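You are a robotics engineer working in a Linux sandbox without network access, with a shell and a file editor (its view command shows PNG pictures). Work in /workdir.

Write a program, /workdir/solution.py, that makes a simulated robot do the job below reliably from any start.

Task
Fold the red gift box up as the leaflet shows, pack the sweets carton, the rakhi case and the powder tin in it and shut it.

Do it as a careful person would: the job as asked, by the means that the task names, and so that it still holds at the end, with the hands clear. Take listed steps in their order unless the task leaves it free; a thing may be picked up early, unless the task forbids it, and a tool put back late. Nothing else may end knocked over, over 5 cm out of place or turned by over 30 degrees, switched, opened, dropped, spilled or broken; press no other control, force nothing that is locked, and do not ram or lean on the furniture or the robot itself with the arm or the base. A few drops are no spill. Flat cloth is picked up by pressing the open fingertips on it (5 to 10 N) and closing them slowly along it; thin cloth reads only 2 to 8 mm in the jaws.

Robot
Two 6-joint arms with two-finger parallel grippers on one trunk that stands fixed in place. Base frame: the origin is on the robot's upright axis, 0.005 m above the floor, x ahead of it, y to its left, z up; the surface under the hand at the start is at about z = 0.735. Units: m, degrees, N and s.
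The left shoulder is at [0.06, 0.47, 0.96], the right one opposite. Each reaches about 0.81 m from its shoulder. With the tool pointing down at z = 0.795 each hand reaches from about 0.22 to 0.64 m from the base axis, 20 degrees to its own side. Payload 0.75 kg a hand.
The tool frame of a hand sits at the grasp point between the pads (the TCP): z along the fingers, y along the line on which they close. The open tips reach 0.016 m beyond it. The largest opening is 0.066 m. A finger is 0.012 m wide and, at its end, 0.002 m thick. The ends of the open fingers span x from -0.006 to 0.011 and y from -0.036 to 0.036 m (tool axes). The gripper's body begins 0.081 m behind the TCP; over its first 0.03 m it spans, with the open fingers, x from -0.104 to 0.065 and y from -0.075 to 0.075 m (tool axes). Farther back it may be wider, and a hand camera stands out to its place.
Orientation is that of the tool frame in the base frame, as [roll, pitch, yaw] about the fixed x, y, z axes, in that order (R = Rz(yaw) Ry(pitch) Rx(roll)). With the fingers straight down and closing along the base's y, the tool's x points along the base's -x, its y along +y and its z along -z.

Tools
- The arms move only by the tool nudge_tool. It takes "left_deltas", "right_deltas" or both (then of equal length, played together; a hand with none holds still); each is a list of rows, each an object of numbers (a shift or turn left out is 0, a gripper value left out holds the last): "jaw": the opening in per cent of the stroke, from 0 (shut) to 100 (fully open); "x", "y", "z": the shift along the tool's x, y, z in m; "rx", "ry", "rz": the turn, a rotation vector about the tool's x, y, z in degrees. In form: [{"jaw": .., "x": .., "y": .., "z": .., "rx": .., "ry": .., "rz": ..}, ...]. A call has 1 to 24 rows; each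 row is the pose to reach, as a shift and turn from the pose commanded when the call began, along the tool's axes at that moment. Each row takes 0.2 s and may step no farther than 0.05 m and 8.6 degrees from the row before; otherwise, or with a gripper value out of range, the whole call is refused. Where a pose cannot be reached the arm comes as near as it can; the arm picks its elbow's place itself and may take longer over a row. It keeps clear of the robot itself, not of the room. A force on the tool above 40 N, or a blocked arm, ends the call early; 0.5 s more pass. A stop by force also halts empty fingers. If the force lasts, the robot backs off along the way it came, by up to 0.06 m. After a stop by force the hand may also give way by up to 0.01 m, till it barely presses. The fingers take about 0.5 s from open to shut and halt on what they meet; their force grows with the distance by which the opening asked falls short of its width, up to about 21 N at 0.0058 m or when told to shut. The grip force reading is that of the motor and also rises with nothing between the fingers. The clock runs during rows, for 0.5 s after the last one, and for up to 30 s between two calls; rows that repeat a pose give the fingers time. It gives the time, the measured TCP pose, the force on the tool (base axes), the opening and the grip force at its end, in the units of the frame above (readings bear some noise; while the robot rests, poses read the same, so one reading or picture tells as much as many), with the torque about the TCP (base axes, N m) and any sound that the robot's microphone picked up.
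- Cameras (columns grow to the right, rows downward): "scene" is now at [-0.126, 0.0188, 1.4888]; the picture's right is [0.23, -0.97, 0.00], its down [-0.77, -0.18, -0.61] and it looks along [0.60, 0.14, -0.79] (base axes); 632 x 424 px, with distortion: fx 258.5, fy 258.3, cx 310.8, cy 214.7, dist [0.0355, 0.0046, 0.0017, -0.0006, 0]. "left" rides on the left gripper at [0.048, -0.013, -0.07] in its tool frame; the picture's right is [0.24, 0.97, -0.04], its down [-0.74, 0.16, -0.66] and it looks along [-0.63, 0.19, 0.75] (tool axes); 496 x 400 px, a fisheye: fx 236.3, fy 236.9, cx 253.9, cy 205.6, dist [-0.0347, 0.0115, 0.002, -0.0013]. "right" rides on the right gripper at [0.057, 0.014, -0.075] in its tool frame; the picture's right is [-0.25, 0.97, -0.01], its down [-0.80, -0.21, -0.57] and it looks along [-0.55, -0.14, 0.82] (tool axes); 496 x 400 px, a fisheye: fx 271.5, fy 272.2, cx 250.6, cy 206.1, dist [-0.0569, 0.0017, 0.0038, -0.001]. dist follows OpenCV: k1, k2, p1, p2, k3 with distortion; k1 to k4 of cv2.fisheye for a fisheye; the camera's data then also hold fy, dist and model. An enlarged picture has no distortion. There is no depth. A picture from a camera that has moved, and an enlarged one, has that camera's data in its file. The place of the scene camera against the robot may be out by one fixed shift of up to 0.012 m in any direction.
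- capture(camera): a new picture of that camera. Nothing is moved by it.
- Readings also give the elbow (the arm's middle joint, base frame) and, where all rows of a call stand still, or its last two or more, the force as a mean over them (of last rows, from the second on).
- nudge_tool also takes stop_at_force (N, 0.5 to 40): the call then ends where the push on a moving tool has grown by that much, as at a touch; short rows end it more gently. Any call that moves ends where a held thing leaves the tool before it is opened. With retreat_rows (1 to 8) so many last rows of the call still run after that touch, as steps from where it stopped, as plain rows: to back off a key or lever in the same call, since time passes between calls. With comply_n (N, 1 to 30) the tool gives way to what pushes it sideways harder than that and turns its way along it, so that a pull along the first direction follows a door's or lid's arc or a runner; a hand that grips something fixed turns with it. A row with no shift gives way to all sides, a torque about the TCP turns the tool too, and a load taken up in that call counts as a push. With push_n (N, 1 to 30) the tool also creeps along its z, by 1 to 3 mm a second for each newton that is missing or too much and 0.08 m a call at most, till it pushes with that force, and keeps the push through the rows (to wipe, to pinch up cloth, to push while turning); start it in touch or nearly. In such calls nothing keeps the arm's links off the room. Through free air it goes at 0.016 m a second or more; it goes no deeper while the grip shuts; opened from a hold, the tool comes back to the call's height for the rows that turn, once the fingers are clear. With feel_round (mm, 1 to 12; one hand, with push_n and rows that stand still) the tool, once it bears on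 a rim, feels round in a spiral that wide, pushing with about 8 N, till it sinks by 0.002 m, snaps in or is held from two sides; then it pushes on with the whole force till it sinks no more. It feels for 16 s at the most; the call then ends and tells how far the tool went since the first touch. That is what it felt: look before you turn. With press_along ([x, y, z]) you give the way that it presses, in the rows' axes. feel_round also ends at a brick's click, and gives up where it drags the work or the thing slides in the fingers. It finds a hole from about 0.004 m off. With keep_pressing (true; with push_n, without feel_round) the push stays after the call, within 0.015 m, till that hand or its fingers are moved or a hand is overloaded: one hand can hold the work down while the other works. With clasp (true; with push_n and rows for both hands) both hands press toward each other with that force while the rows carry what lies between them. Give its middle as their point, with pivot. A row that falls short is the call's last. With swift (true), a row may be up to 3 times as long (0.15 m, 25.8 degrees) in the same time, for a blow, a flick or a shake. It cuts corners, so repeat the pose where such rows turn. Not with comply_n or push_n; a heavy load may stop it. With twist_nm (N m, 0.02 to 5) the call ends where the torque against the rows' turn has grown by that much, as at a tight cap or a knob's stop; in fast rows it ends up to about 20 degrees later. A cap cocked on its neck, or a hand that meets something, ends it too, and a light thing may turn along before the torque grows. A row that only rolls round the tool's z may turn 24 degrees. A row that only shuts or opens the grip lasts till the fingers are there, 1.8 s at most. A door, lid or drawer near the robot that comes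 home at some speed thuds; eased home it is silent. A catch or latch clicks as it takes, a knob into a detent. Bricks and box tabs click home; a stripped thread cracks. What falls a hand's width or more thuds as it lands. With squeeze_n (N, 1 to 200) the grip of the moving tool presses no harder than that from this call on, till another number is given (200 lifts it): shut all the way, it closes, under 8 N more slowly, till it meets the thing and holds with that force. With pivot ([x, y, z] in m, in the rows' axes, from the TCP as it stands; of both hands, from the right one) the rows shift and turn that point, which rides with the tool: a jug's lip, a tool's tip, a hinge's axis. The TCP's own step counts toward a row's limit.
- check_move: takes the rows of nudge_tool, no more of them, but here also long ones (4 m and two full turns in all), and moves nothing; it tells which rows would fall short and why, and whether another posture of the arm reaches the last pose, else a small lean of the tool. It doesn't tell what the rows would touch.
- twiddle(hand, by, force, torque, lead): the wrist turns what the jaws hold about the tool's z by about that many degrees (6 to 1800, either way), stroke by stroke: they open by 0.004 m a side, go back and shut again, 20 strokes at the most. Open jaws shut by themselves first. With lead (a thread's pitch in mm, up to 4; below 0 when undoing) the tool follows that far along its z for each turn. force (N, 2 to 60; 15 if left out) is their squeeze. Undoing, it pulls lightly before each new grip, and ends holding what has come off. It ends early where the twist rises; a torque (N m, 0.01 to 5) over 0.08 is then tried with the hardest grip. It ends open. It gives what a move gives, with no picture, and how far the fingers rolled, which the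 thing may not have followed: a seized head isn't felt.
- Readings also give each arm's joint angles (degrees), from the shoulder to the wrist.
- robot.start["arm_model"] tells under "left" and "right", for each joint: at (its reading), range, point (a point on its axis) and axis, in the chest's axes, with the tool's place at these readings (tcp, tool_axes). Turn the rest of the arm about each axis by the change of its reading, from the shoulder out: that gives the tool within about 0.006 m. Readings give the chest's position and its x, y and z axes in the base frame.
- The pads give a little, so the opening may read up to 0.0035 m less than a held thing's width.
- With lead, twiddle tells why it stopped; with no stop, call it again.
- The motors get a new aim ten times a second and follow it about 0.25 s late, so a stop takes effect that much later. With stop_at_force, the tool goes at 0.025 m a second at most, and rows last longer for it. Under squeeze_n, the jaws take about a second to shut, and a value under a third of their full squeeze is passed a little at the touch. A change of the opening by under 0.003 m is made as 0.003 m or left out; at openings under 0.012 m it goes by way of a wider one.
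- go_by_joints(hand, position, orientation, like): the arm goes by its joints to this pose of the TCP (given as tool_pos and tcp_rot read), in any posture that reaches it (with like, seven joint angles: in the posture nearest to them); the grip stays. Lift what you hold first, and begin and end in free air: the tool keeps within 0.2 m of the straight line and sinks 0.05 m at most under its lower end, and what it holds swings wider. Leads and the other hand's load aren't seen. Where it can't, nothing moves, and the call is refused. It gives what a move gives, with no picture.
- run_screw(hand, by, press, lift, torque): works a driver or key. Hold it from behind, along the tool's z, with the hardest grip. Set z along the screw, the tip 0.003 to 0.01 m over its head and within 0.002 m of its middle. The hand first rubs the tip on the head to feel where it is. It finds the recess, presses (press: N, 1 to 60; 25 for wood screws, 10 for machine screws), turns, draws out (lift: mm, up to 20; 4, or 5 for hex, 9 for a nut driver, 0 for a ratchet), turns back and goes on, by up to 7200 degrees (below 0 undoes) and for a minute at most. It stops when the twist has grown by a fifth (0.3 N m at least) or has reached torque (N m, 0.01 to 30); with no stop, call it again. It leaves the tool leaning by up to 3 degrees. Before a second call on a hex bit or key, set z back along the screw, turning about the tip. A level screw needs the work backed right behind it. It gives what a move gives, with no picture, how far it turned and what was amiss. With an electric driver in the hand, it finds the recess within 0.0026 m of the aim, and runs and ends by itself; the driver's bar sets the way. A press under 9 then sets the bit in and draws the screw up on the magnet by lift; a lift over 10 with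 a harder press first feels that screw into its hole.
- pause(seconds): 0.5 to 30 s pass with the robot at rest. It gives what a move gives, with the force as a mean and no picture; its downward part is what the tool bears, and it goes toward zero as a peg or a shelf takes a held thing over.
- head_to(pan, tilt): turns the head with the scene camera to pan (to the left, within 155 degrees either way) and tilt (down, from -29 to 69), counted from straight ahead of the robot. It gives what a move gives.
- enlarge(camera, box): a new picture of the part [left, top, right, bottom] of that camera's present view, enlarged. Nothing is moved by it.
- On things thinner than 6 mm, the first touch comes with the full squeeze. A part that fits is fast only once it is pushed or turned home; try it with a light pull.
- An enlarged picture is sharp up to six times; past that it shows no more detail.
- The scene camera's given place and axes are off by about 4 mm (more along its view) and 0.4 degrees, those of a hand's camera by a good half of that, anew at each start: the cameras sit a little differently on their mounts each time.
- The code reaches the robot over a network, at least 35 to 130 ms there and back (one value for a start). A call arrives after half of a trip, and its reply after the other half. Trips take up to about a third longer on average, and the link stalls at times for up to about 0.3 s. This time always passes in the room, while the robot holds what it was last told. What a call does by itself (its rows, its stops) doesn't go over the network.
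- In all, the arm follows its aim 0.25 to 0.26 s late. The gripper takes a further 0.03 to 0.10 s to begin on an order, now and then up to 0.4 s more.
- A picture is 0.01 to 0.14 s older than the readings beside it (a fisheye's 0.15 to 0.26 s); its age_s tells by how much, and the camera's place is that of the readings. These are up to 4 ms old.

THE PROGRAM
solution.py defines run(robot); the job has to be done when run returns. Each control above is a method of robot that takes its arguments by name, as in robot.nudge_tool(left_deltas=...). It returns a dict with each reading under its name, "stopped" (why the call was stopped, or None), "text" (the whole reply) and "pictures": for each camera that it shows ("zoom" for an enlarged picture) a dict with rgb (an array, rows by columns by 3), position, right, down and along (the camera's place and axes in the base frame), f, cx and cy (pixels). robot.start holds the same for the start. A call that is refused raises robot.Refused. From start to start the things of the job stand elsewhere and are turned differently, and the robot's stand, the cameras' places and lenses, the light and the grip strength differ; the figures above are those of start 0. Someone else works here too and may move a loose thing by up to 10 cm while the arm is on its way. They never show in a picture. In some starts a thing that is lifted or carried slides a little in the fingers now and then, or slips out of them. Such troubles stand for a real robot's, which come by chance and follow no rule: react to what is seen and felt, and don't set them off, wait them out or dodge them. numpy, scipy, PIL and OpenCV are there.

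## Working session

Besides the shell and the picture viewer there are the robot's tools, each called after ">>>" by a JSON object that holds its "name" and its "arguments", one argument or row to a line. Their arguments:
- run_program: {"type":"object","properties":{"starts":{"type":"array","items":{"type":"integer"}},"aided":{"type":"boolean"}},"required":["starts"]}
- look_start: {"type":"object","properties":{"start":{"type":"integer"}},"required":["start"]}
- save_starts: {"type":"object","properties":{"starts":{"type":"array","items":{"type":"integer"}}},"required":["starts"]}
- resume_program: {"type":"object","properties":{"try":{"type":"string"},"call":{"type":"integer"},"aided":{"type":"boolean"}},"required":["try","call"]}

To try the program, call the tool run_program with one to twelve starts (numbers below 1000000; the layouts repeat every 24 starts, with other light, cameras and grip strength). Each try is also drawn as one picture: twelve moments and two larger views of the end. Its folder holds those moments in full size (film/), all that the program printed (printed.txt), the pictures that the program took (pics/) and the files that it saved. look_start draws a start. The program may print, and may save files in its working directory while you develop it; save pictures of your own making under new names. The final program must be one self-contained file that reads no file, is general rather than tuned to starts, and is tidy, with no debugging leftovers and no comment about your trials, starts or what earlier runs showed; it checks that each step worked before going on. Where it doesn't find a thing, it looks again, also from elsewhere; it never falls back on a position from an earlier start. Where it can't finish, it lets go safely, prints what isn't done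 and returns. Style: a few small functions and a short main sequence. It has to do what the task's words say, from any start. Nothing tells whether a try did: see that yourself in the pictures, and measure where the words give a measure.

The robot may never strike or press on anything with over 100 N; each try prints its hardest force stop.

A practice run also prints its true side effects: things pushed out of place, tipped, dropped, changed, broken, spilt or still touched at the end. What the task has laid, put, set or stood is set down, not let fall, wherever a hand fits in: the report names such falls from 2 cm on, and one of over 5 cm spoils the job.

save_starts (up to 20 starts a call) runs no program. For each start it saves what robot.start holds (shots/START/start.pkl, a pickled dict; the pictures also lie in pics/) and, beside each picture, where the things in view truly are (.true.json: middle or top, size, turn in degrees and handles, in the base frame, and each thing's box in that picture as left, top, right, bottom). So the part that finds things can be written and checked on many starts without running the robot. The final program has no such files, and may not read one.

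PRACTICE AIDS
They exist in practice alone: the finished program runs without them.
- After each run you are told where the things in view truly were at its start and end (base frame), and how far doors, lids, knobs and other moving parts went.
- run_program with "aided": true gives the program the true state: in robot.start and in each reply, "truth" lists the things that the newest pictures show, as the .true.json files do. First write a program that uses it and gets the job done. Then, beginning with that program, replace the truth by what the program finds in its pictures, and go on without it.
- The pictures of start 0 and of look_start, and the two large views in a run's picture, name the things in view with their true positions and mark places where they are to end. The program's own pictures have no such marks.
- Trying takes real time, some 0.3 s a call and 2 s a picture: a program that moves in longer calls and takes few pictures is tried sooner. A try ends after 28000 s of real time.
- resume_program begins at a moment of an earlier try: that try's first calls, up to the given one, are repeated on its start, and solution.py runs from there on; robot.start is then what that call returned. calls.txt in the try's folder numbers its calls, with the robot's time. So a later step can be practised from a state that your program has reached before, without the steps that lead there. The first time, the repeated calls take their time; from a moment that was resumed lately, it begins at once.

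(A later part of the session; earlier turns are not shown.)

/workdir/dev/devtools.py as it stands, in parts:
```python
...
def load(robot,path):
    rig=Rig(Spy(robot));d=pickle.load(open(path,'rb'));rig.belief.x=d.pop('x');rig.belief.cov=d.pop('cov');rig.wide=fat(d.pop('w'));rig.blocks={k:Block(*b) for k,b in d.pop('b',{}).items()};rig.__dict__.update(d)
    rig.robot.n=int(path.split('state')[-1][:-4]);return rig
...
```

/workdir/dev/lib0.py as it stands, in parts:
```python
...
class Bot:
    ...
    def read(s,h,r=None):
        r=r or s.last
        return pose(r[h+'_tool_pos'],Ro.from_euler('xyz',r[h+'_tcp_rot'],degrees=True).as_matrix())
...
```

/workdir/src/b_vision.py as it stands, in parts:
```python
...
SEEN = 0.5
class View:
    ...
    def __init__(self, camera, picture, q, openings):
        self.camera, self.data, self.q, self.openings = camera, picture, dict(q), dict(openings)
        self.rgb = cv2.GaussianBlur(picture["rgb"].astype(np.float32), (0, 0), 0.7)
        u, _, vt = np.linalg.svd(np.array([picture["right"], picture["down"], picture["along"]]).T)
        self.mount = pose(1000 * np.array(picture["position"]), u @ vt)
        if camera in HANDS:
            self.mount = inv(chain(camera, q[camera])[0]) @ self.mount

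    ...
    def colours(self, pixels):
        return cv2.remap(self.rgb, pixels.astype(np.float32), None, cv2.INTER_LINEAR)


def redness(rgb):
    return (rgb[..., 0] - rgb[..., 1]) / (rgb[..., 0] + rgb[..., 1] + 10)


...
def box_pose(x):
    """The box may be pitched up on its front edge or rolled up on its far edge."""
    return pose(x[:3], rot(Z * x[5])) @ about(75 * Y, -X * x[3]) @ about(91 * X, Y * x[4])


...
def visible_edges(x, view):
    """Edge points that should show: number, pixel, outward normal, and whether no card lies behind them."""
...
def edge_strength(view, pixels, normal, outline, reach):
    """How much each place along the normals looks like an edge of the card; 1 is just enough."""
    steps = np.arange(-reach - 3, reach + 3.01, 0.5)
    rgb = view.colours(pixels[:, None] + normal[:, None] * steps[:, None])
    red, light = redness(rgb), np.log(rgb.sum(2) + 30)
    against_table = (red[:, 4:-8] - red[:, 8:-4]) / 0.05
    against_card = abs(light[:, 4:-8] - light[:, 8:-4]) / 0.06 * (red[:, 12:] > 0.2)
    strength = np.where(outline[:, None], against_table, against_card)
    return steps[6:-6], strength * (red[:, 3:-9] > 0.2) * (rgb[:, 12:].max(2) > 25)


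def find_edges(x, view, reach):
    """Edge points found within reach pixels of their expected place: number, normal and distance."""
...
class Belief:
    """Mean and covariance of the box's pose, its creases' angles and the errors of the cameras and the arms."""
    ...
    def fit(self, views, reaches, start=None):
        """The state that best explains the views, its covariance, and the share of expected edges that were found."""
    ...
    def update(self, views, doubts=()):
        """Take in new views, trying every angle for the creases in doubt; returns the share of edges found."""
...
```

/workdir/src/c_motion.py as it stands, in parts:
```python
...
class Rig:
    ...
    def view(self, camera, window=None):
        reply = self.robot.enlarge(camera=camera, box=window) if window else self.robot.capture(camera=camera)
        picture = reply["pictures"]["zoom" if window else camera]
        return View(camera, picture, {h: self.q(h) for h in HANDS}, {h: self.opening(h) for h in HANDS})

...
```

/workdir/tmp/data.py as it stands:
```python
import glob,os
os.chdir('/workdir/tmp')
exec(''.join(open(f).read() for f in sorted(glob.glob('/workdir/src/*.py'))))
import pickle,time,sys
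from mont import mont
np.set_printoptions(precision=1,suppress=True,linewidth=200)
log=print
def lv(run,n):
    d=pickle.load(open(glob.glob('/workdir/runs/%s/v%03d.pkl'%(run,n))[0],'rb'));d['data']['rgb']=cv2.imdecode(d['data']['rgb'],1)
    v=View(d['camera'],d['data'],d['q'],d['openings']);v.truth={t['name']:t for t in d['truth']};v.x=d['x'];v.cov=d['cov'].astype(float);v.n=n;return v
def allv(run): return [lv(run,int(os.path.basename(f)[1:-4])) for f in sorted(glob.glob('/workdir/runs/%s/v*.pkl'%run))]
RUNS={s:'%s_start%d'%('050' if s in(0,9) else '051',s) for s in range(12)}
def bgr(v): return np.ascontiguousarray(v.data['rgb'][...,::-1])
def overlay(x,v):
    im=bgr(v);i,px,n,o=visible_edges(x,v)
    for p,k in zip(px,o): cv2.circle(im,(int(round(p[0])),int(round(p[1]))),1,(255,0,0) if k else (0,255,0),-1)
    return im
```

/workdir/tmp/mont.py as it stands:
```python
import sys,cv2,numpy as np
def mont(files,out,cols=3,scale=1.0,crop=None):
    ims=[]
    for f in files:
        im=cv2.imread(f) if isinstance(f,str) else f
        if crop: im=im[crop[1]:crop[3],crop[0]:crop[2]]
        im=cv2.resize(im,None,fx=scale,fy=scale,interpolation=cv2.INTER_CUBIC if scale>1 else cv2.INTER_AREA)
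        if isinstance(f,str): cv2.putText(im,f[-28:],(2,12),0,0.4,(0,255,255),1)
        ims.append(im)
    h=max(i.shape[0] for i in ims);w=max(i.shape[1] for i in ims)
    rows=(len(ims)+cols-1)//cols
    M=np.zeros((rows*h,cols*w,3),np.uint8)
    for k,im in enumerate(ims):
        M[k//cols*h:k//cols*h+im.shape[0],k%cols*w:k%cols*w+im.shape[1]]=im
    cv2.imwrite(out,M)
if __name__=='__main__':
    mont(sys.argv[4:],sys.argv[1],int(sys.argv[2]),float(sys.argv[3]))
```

View /workdir/tmp/m.png

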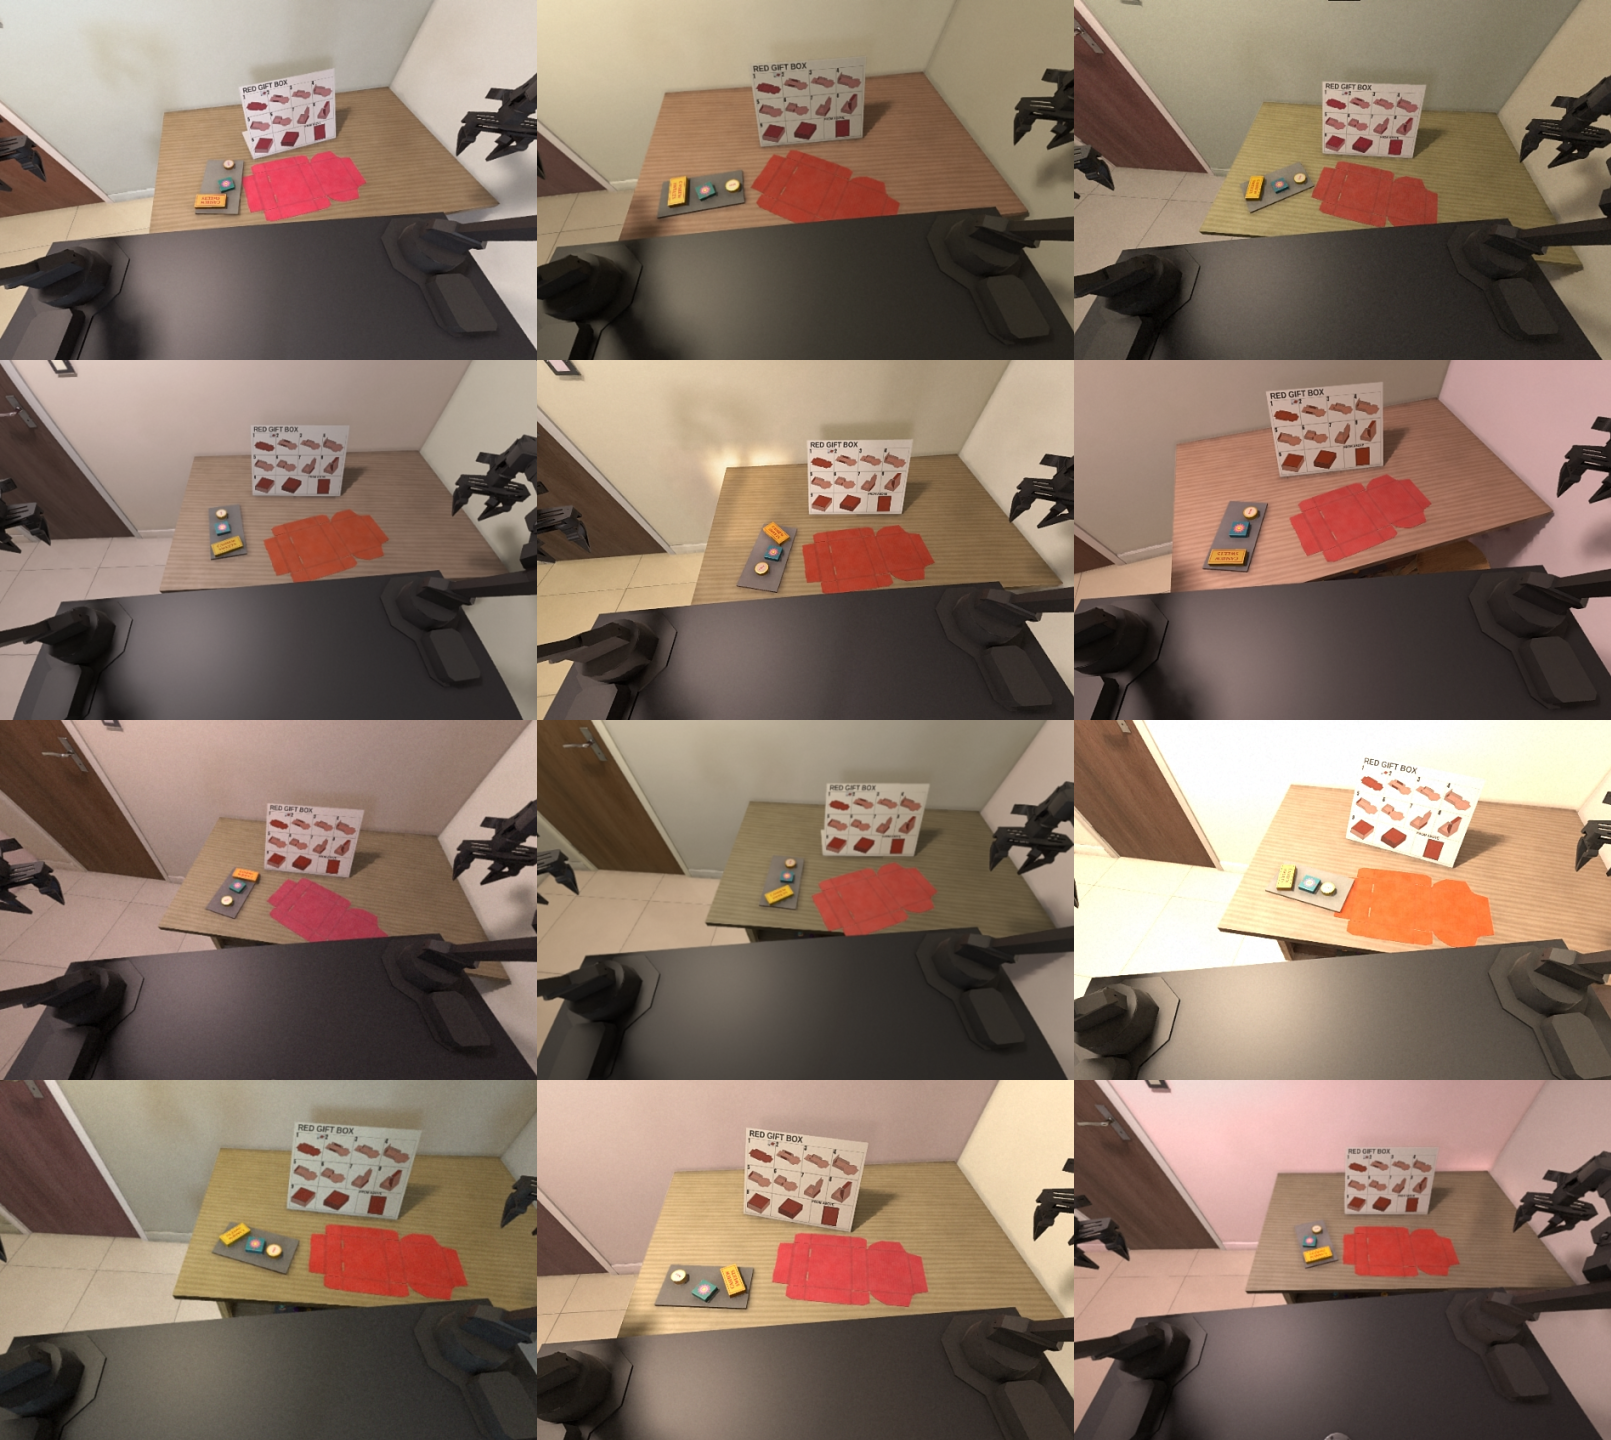

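```bash
cd /workdir/tmp && python3 -c "
exec(open('data.py').read())
ims=[]
for s,ns in((8,(25,27,29,31)),(1,(7,9,11,13)),(9,(13,27,29,22))):
    V=allv(RUNS[s]);x=V[-1].x
    ims+=[overlay(x,min(V,key=lambda v:abs(v.n-n))) for n in ns]
mont(ims,'m2.png',4,0.8)"
```

```text
(no output)
```

View /workdir/tmp/m2.png

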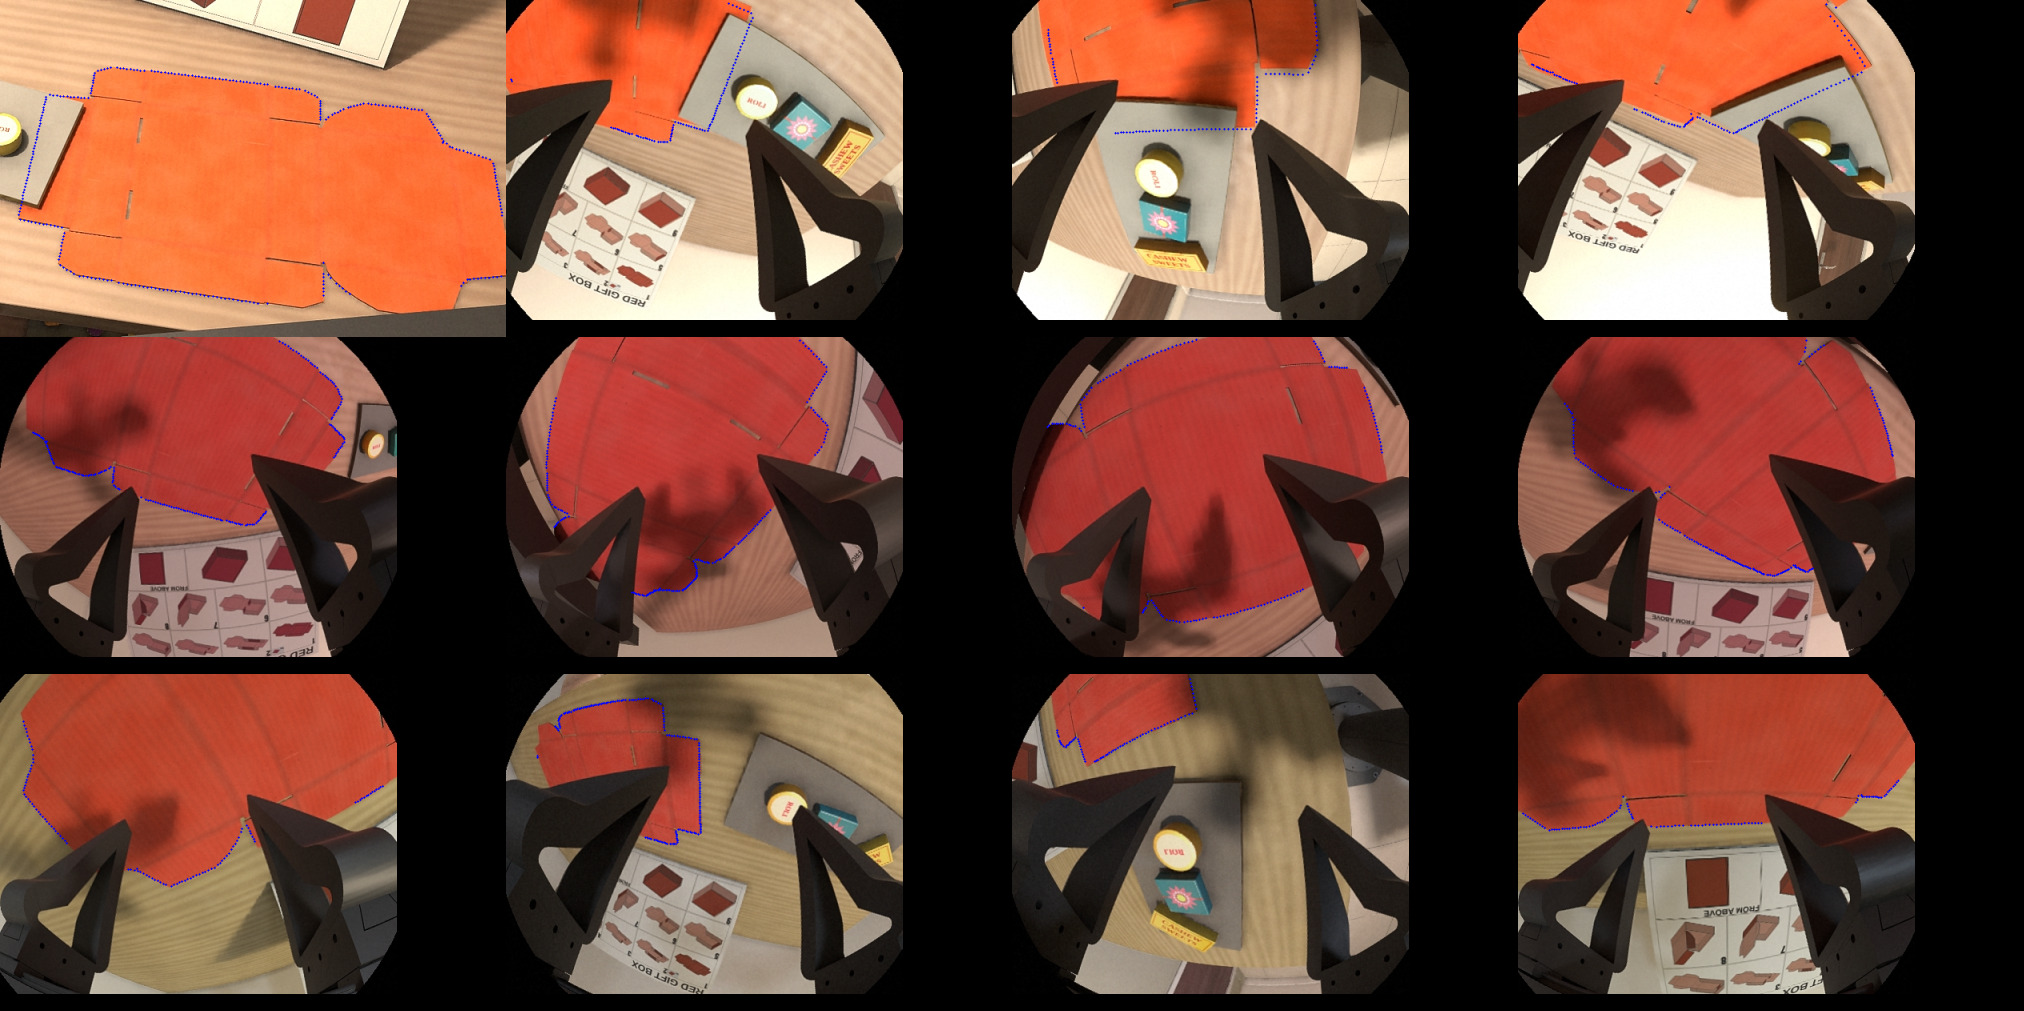

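```bash
cd /workdir/tmp && cat > r.py <<'E'
exec(open('data.py').read())
for s in range(12):
    V=allv(RUNS[s]);x=V[-1].x;B=box_pose(x);o=[]
    for v in (V[1],V[2],[v for v in V if v.camera=='left'][4]):
        i,px,n,ol=visible_edges(x,v)
        a=redness(v.colours((px-5*n)[None]))[0];b=redness(v.colours((px+7*n)[None]))[0]
        r=redness(v.rgb)[v.rgb.max(2)>50]
        o.append('card %.2f %.2f tab %.2f %.2f p97 %.2f'%(*np.percentile(a,[5,50]),*np.percentile(b,[50,90]),np.percentile(r,97)))
    print(s,' | '.join(o))
E
python3 r.py; ls /workdir/runs/046_start0/pics | head -40
```

```text
0 card 0.48 0.50 tab 0.10 0.11 p97 0.53 | card 0.39 0.45 tab 0.11 0.12 p97 0.49 | card 0.43 0.45 tab 0.11 0.11 p97 0.54
1 card 0.42 0.44 tab 0.15 0.16 p97 0.47 | card 0.47 0.49 tab 0.19 0.21 p97 0.52 | card 0.44 0.47 tab 0.16 0.19 p97 0.51
2 card 0.38 0.40 tab 0.07 0.08 p97 0.43 | card 0.40 0.43 tab 0.09 0.10 p97 0.46 | card 0.36 0.37 tab 0.07 0.08 p97 0.42
3 card 0.36 0.38 tab 0.10 0.11 p97 0.40 | card 0.38 0.41 tab 0.10 0.11 p97 0.43 | card 0.35 0.37 tab 0.09 0.10 p97 0.42
4 card 0.43 0.45 tab 0.11 0.12 p97 0.47 | card 0.42 0.44 tab 0.10 0.11 p97 0.46 | card 0.42 0.44 tab 0.13 0.14 p97 0.48
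5 card 0.44 0.46 tab 0.17 0.18 p97 0.49 | card 0.39 0.41 tab 0.13 0.14 p97 0.43 | card 0.42 0.43 tab 0.15 0.15 p97 0.49
6 card 0.42 0.44 tab 0.11 0.12 p97 0.47 | card 0.38 0.39 tab 0.05 0.06 p97 0.43 | card 0.40 0.43 tab 0.08 0.10 p97 0.48
7 card 0.38 0.40 tab 0.07 0.08 p97 0.43 | card 0.37 0.39 tab 0.04 0.05 p97 0.42 | card 0.39 0.41 tab 0.06 0.08 p97 0.45
8 card 0.05 0.33 tab 0.12 0.13 p97 0.39 | card 0.01 0.46 tab 0.10 0.11 p97 0.50 | card 0.02 0.40 tab 0.34 0.42 p97 0.49
9 card 0.47 0.50 tab 0.08 0.09 p97 0.54 | card 0.41 0.43 tab 0.07 0.08 p97 0.46 | card 0.41 0.44 tab 0.09 0.09 p97 0.46
10 card 0.44 0.46 tab 0.09 0.10 p97 0.49 | card 0.42 0.45 tab 0.08 0.09 p97 0.47 | card 0.41 0.44 tab 0.04 0.07 p97 0.49
11 card 0.48 0.50 tab 0.11 0.12 p97 0.53 | card 0.43 0.46 tab 0.07 0.08 p97 0.48 | card 0.47 0.49 tab 0.08 0.09 p97 0.53
528_right.json
528_right.png
532_zoom.json
532_zoom.png
533_right.json
533_right.png
539_right.json
539_right.png
540_zoom.json
540_zoom.png
545_zoom.json
545_zoom.png
546_right.json
546_right.png
549_zoom.json
549_zoom.png
550_right.json
550_right.png
556_right.json
556_right.png
557_zoom.json
557_zoom.png
561_zoom.json
561_zoom.png
562_right.json
562_right.png
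565_zoom.json
565_zoom.png
566_right.json
566_right.png
573_right.json
573_right.png
574_zoom.json
574_zoom.png
578_zoom.json
578_zoom.png
579_right.json
579_right.png
583_zoom.json
583_zoom.png
```

```bash
cd /workdir && python3 - <<'E'
import re
p='src/b_vision.py';s=open(p).read()
s=s.replace('''        u, _, vt = np.linalg.svd(''','''        self.red = np.clip(0.55 * np.percentile(redness(self.rgb), 98), 0.2, 0.3)
        u, _, vt = np.linalg.svd(''')
s=s.replace("(red[:, 12:] > 0.2)","(red[:, 12:] > view.red)").replace("(red[:, 3:-9] > 0.2)","(red[:, 3:-9] > view.red)")
open(p,'w').write(s)
E
cd tmp; cat > r.py <<'E'
exec(open('data.py').read())
ims=[]
for s in (1,9,7):
    V=allv(RUNS[s]);b=Belief();b.x,b.cov=V[2].x,V[2].cov;o=[]
    for v in V[2:17]:
        if v.camera=='scene': continue
        x,cov,sh=b.fit([v],(40,30,20,10,5,3));o.append('%.2f'%sh)
        if sh<.8 and len(ims)<12 and v.camera=='right': ims+=[overlay(b.x,v),overlay(x,v)]
        if sh>SEEN: b.x,b.cov=x,cov
    print(s,*o)
mont(ims,'m2.png',4,0.8)
E
python3 r.py
```

```text
1 0.78 0.54 0.27 0.93 0.83 0.91 0.84 0.95 0.85 0.83 0.87 0.86 0.76 0.83
9 0.97 0.97 0.96 0.44 0.79 0.94 0.96 0.71 0.89 0.34 0.00 0.88 0.91 0.55
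7 0.97 0.96 0.90 0.95 0.95 0.95 0.87 0.91 0.90 0.47 0.82 0.90 0.89 0.67
```

View /workdir/tmp/m2.png

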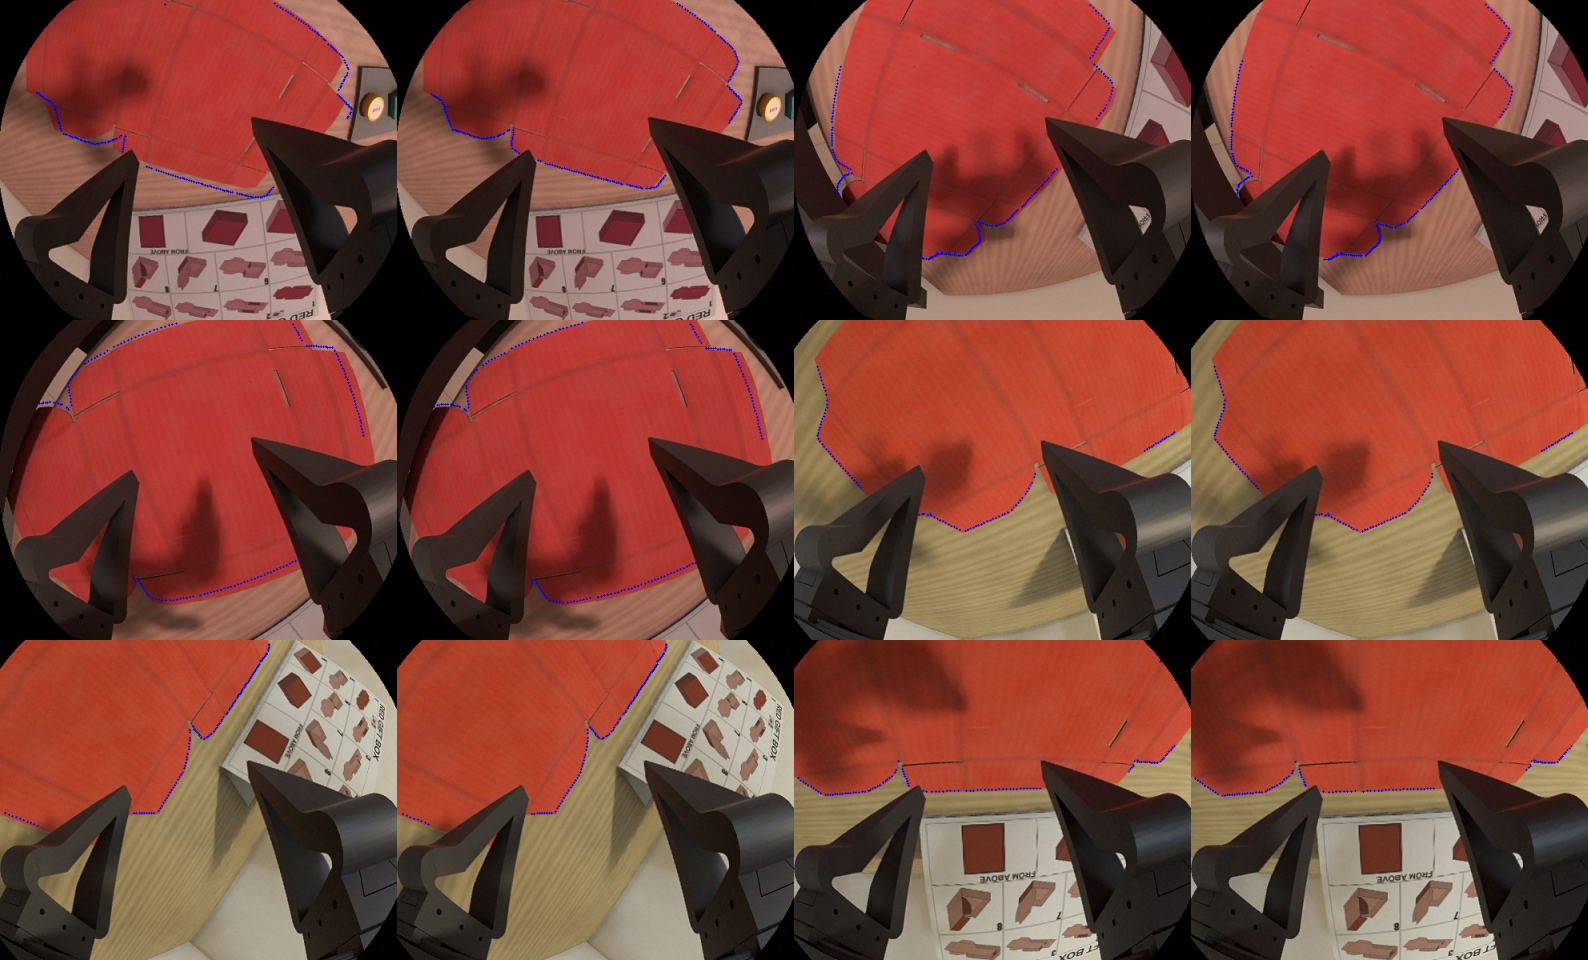

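```bash
cd /workdir/tmp; cat > r.py <<'E'
exec(open('data.py').read())
for s in range(12):
    V=allv(RUNS[s]);b=Belief();b.x,b.cov=V[2].x,V[2].cov
    R=[v for v in V[2:10]]
    x,cov,sh=b.fit(R,(20,15,10,8,5,5,3,3,2),V[11].x)
    o=[]
    for v in R:
        i,n,m,e=find_edges(x,v,8);o.append('%.2f'%np.median(abs(m)))
    print(s,'%.2f'%sh,*o,x[44:])
E
python3 r.py; grep -h age /workdir/runs/051_start1/pics/01*right.json | head -5;  sed -n 1,14p /workdir/runs/051_start1/calls.txt | cut -c1-150
```

```text
0 0.98 0.12 0.11 0.14 0.12 0.11 0.15 0.14 0.31 [-0.3 -0.2 -0.9 -0.1  0.1  0.1  0.1 -1.4  0.7  0.1  0.5  0.   0.  -0.4  0.  -0.8  1.3  2.2]
1 0.95 0.16 0.15 0.14 0.09 0.12 0.13 0.25 0.30 [ 1.1 -0.4  1.1 -0.5 -0.  -0.  -1.8  1.1 -0.4  0.2  0.3  0.7  0.7  0.1 -0.6 -4.3 -1.9  3.9]
2 0.98 0.20 0.13 0.12 0.10 0.10 0.14 0.17 0.11 [-3.5 -1.  -1.8 -0.1 -0.   0.1  0.7  0.6 -0.9  0.2 -0.3 -0.1 -0.1  0.5 -0.2  0.2  1.1  3.5]
3 0.98 0.13 0.11 0.24 0.10 0.12 0.15 0.15 0.11 [ 1.5  0.9  2.6  0.   0.1  0.1 -0.2  0.4 -0.9 -0.  -0.5  0.2  0.2  0.6  0.1 -1.4 -0.5  2.2]
4 0.98 0.15 0.15 0.30 0.12 0.09 0.32 0.22 0.13 [ 0.4 -2.8 -3.3 -0.1  0.2  0.1 -0.7  0.1 -0.7  0.2  0.3 -0.3 -0.3 -0.2  0.1  2.7  0.7 -0.8]
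5 0.99 0.13 0.10 0.11 0.19 0.09 0.16 0.13 0.08 [ 1.  -0.7 -1.1 -0.1 -0.  -0.   0.6  0.7  0.   0.2 -0.3 -0.3 -0.3  0.4  0.   1.5 -0.3 -0.8]
6 0.97 0.13 0.14 0.12 0.11 0.12 0.13 0.13 0.15 [-3.1  0.2 -1.7 -0.1 -0.1  0.  -0.5  0.1  0.2  0.   0.2  0.1  0.1 -0.3  0.3 -1.1 -0.9  1.9]
7 0.97 0.13 0.13 0.22 0.12 0.17 0.15 0.21 0.11 [ 0.2  1.3  4.1 -0.1  0.1  0.   0.5 -1.3  0.4 -0.2  0.2  0.1  0.1 -0.3 -0.1 -2.   3.4 -1.3]
8 0.88 0.13 0.11 0.14 0.14 0.19 0.14 0.13 0.12 [ 1.6  1.  -1.9  0.1 -0.  -0.1 -0.9 -0.4 -0.9  0.2 -0.  -0.  -0.   0.2 -0.2  0.6  0.5 -3.4]
9 0.99 0.17 0.13 0.14 0.23 0.07 0.19 0.29 0.24 [ 0.4  0.8 -2.2 -0.3  0.1  0.1  0.6 -1.   0.1  0.3 -0.7 -0.5 -0.5  0.5  0.4  4.3 -0.6 -1.3]
10 0.99 0.21 0.20 0.10 0.17 0.11 0.14 0.19 0.12 [-0.3 -0.7 -2.8 -0.1  0.1  0.1 -0.2 -0.1 -0.2 -0.2 -0.2  0.3  0.3  0.1  0.3 -3.4 -1.3  1.4]
11 0.99 0.14 0.12 0.11 0.13 0.10 0.21 0.19 0.10 [ 1.2 -0.2  1.9 -0.2  0.  -0.   1.   0.5  0.3  0.2 -0.4 -0.3 -0.3  0.4  0.2  3.3 -1.4  0.7]
{"position": [0.3875, -0.0002, 0.9167], "right": [0.9991, 0.0305, 0.0295], "down": [0.0077, -0.8146, 0.58], "along": [0.0417, -0.5793, -0.8141], "f": 236.1, "cx": 255.3, "cy": 198.6, "fy": 236.7, "dist": [-0.0298, 0.0087, 0.0007, -0.0012], "model": "fisheye", "age_s": 0.228}
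{"position": [0.3402, -0.0891, 0.9117], "right": [0.7411, 0.6712, 0.0165], "down": [0.667, -0.7388, 0.0964], "along": [0.0769, -0.0604, -0.9952], "f": 236.1, "cx": 255.3, "cy": 198.6, "fy": 236.7, "dist": [-0.0298, 0.0087, 0.0007, -0.0012], "model": "fisheye", "age_s": 0.206}
{"position": [0.2447, -0.2144, 0.9074], "right": [-0.218, 0.9756, 0.0289], "down": [0.801, 0.1619, 0.5762], "along": [0.5575, 0.1487, -0.8167], "f": 236.1, "cx": 255.3, "cy": 198.6, "fy": 236.7, "dist": [-0.0298, 0.0087, 0.0007, -0.0012], "model": "fisheye", "age_s": 0.217}
{"position": [0.2241, -0.3094, 0.919], "right": [-0.1345, 0.6783, 0.7223], "down": [0.9218, -0.1818, 0.3424], "along": [0.3636, 0.7119, -0.6008], "f": 236.1, "cx": 255.3, "cy": 198.6, "fy": 236.7, "dist": [-0.0298, 0.0087, 0.0007, -0.0012], "model": "fisheye", "age_s": 0.228}
1 1.6 s go_by_joints
2 4.3 s go_by_joints
3 5.4 s head_to
4 5.5 s capture
5 5.7 s enlarge
6 10.2 s nudge_tool
7 10.3 s capture
8 14.1 s nudge_tool
9 14.2 s capture
10 17.4 s nudge_tool
11 17.5 s capture
12 20.9 s nudge_tool
13 20.9 s capture
14 24.2 s nudge_tool
```

```bash
cd /workdir/tmp; cat > r.py <<'E'
exec(open('data.py').read())
ims=[];im2=[]
for s in range(12):
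    if s==8: continue
    V=allv(RUNS[s]);ims+=[bgr(V[-4])];im2+=[bgr(V[-2]),bgr(V[-1])]
mont(ims,'m.png',4,0.7);mont(im2,'m2.png',6,0.6)
E
python3 r.py
```

```text
(no output)
```

View /workdir/tmp/m.png

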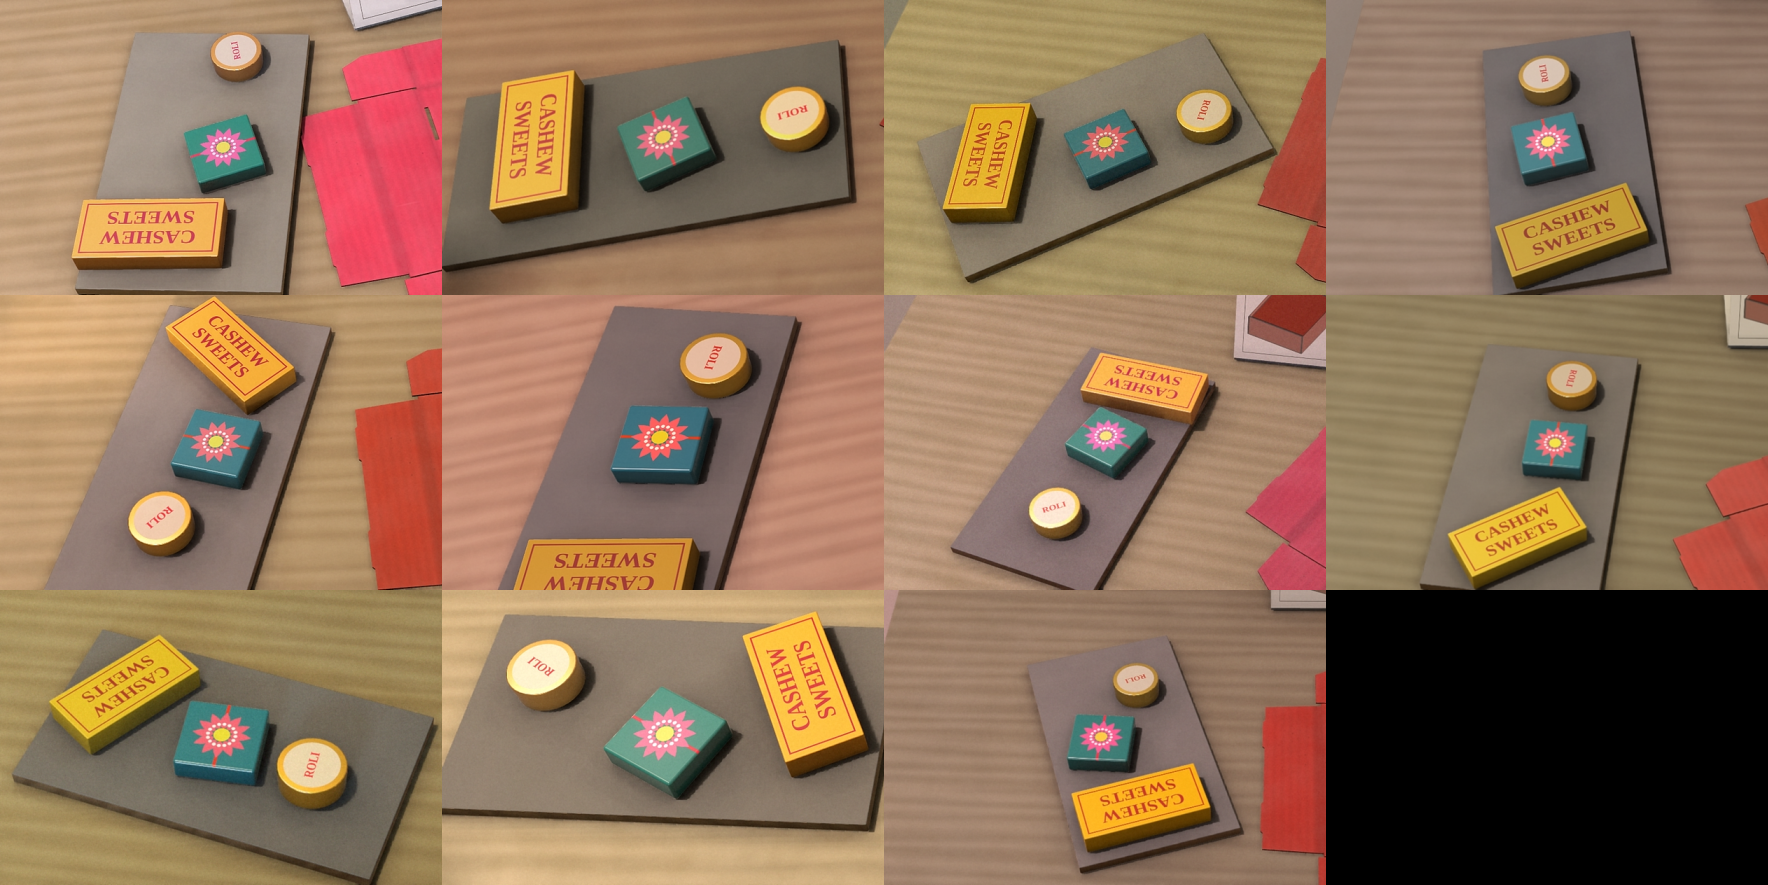

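View /workdir/tmp/m2.png

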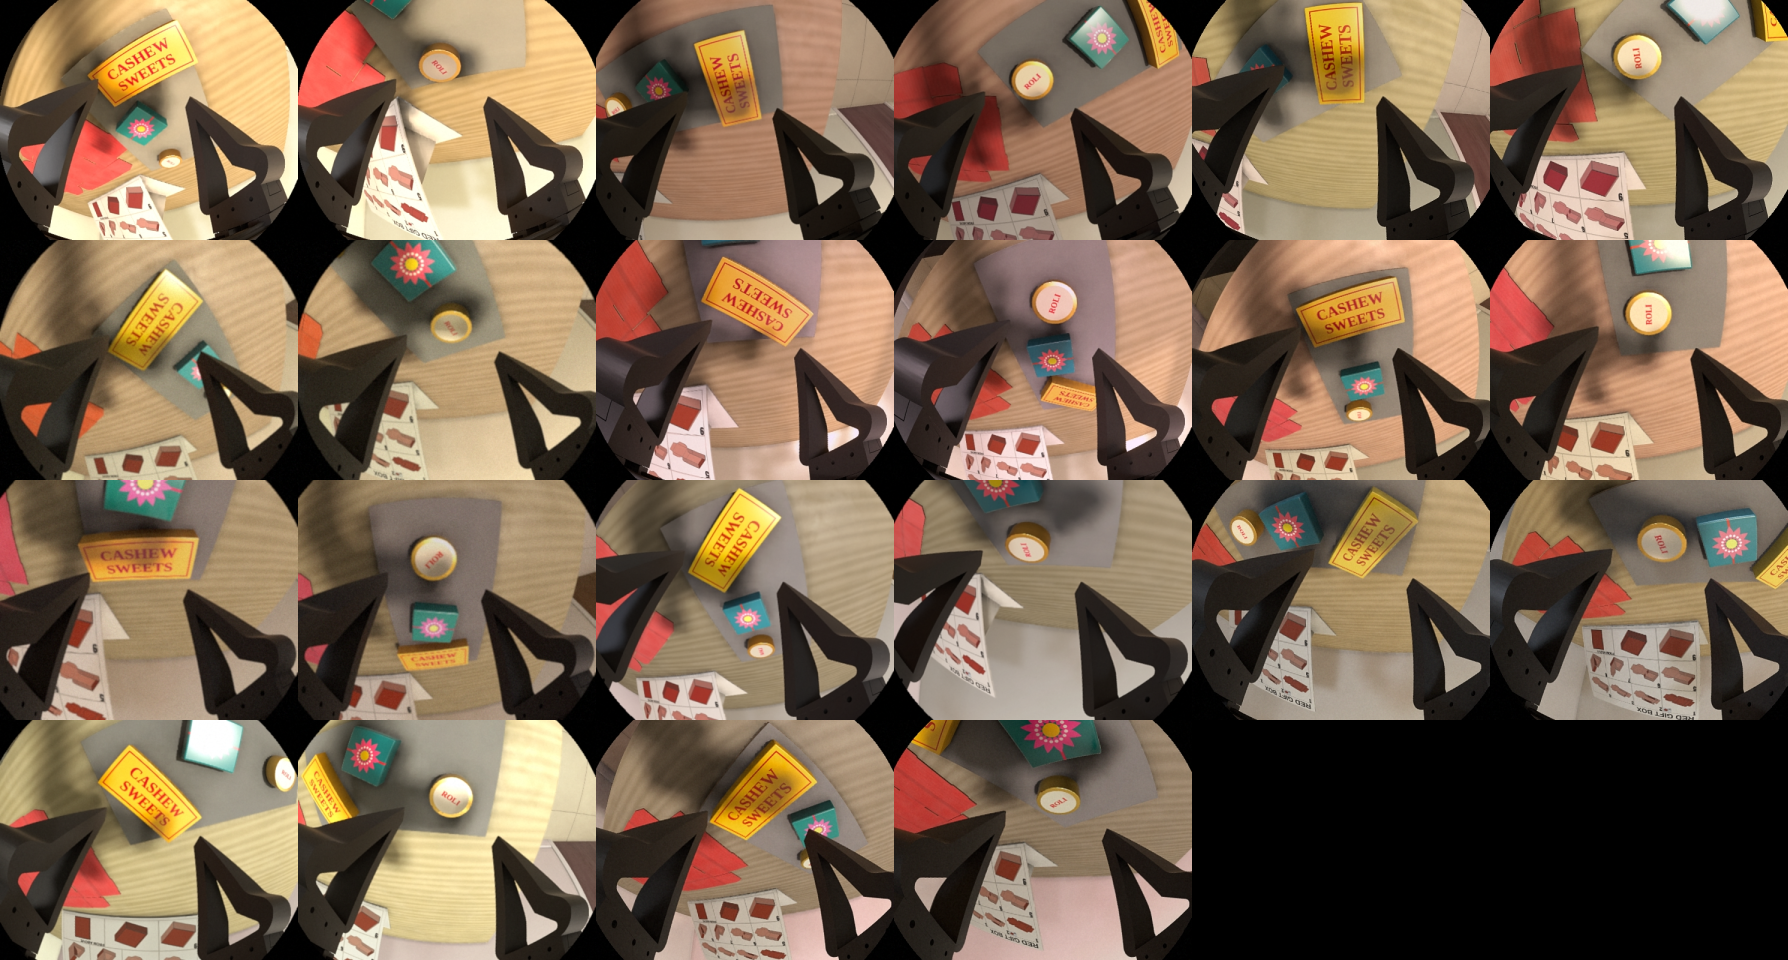

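```bash
cd /workdir/tmp; cat > r.py <<'E'
exec(open('data.py').read())
for s in range(12):
    T=lv(RUNS[s],4).truth;z=T['red gift box']['foot_top_z'][0]
    print(s,*[(1000*np.r_[T[n]['size'],np.array(T[n]['foot_top_z'])-z]).round().astype(int) for n in('sweets carton','rakhi case','powder tin','small project board')])
print(T['sweets carton'],T['red gift box'])
E
python3 r.py
```

```text
Traceback (most recent call last):
  File "/workdir/tmp/r.py", line 4, in <module>
    print(s,*[(1000*np.r_[T[n]['size'],np.array(T[n]['foot_top_z'])-z]).round().astype(int) for n in('sweets carton','rakhi case','powder tin','small project board')])
                          ~^^^
KeyError: 'small project board'
```

```bash
cd /workdir/tmp; cat >> data.py <<'E'
import json
def TRUE(s):
    T={}
    for f in glob.glob('/workdir/shots/%d/pics/*.true.json'%s): T.update({t['name']:t for t in json.load(open(f))['things']})
    return T
E
sed -i 's/lv(RUNS\[s\],4).truth/TRUE(s)/' r.py; python3 r.py
```

```text
0 [114  54  20   9  31] [56 56 17 10 29] [46 46 18 10 29] [162 267  10   0  11]
1 [109  51  21   9  30] [53 53 17  9 26] [47 47 18  9 27] [142 276   9   0   9]
2 [110  52  22   9  31] [56 56 18  9 27] [48 48 18  9 27] [156 271   9   0   9]
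3 [114  54  19   9  28] [57 57 18  9 27] [47 47 20  9 29] [141 279   9   0   9]
4 [113  53  20   9  28] [57 57 19  9 28] [48 48 19  9 28] [151 301   8   0   9]
5 [107  51  19   9  28] [56 56 17  9 26] [48 48 18  9 27] [141 279   8   0   9]
6 [117  55  18   9  28] [57 57 19  9 29] [47 47 19  9 28] [143 278   9   0   9]Traceback (most recent call last):
  File "/workdir/tmp/r.py", line 4, in <module>
    print(s,*[(1000*np.r_[T[n]['size'],np.array(T[n]['foot_top_z'])-z]).round().astype(int) for n in('sweets carton','rakhi case','powder tin','small project board')])
                          ~^^^
KeyError: 'small project board'
```

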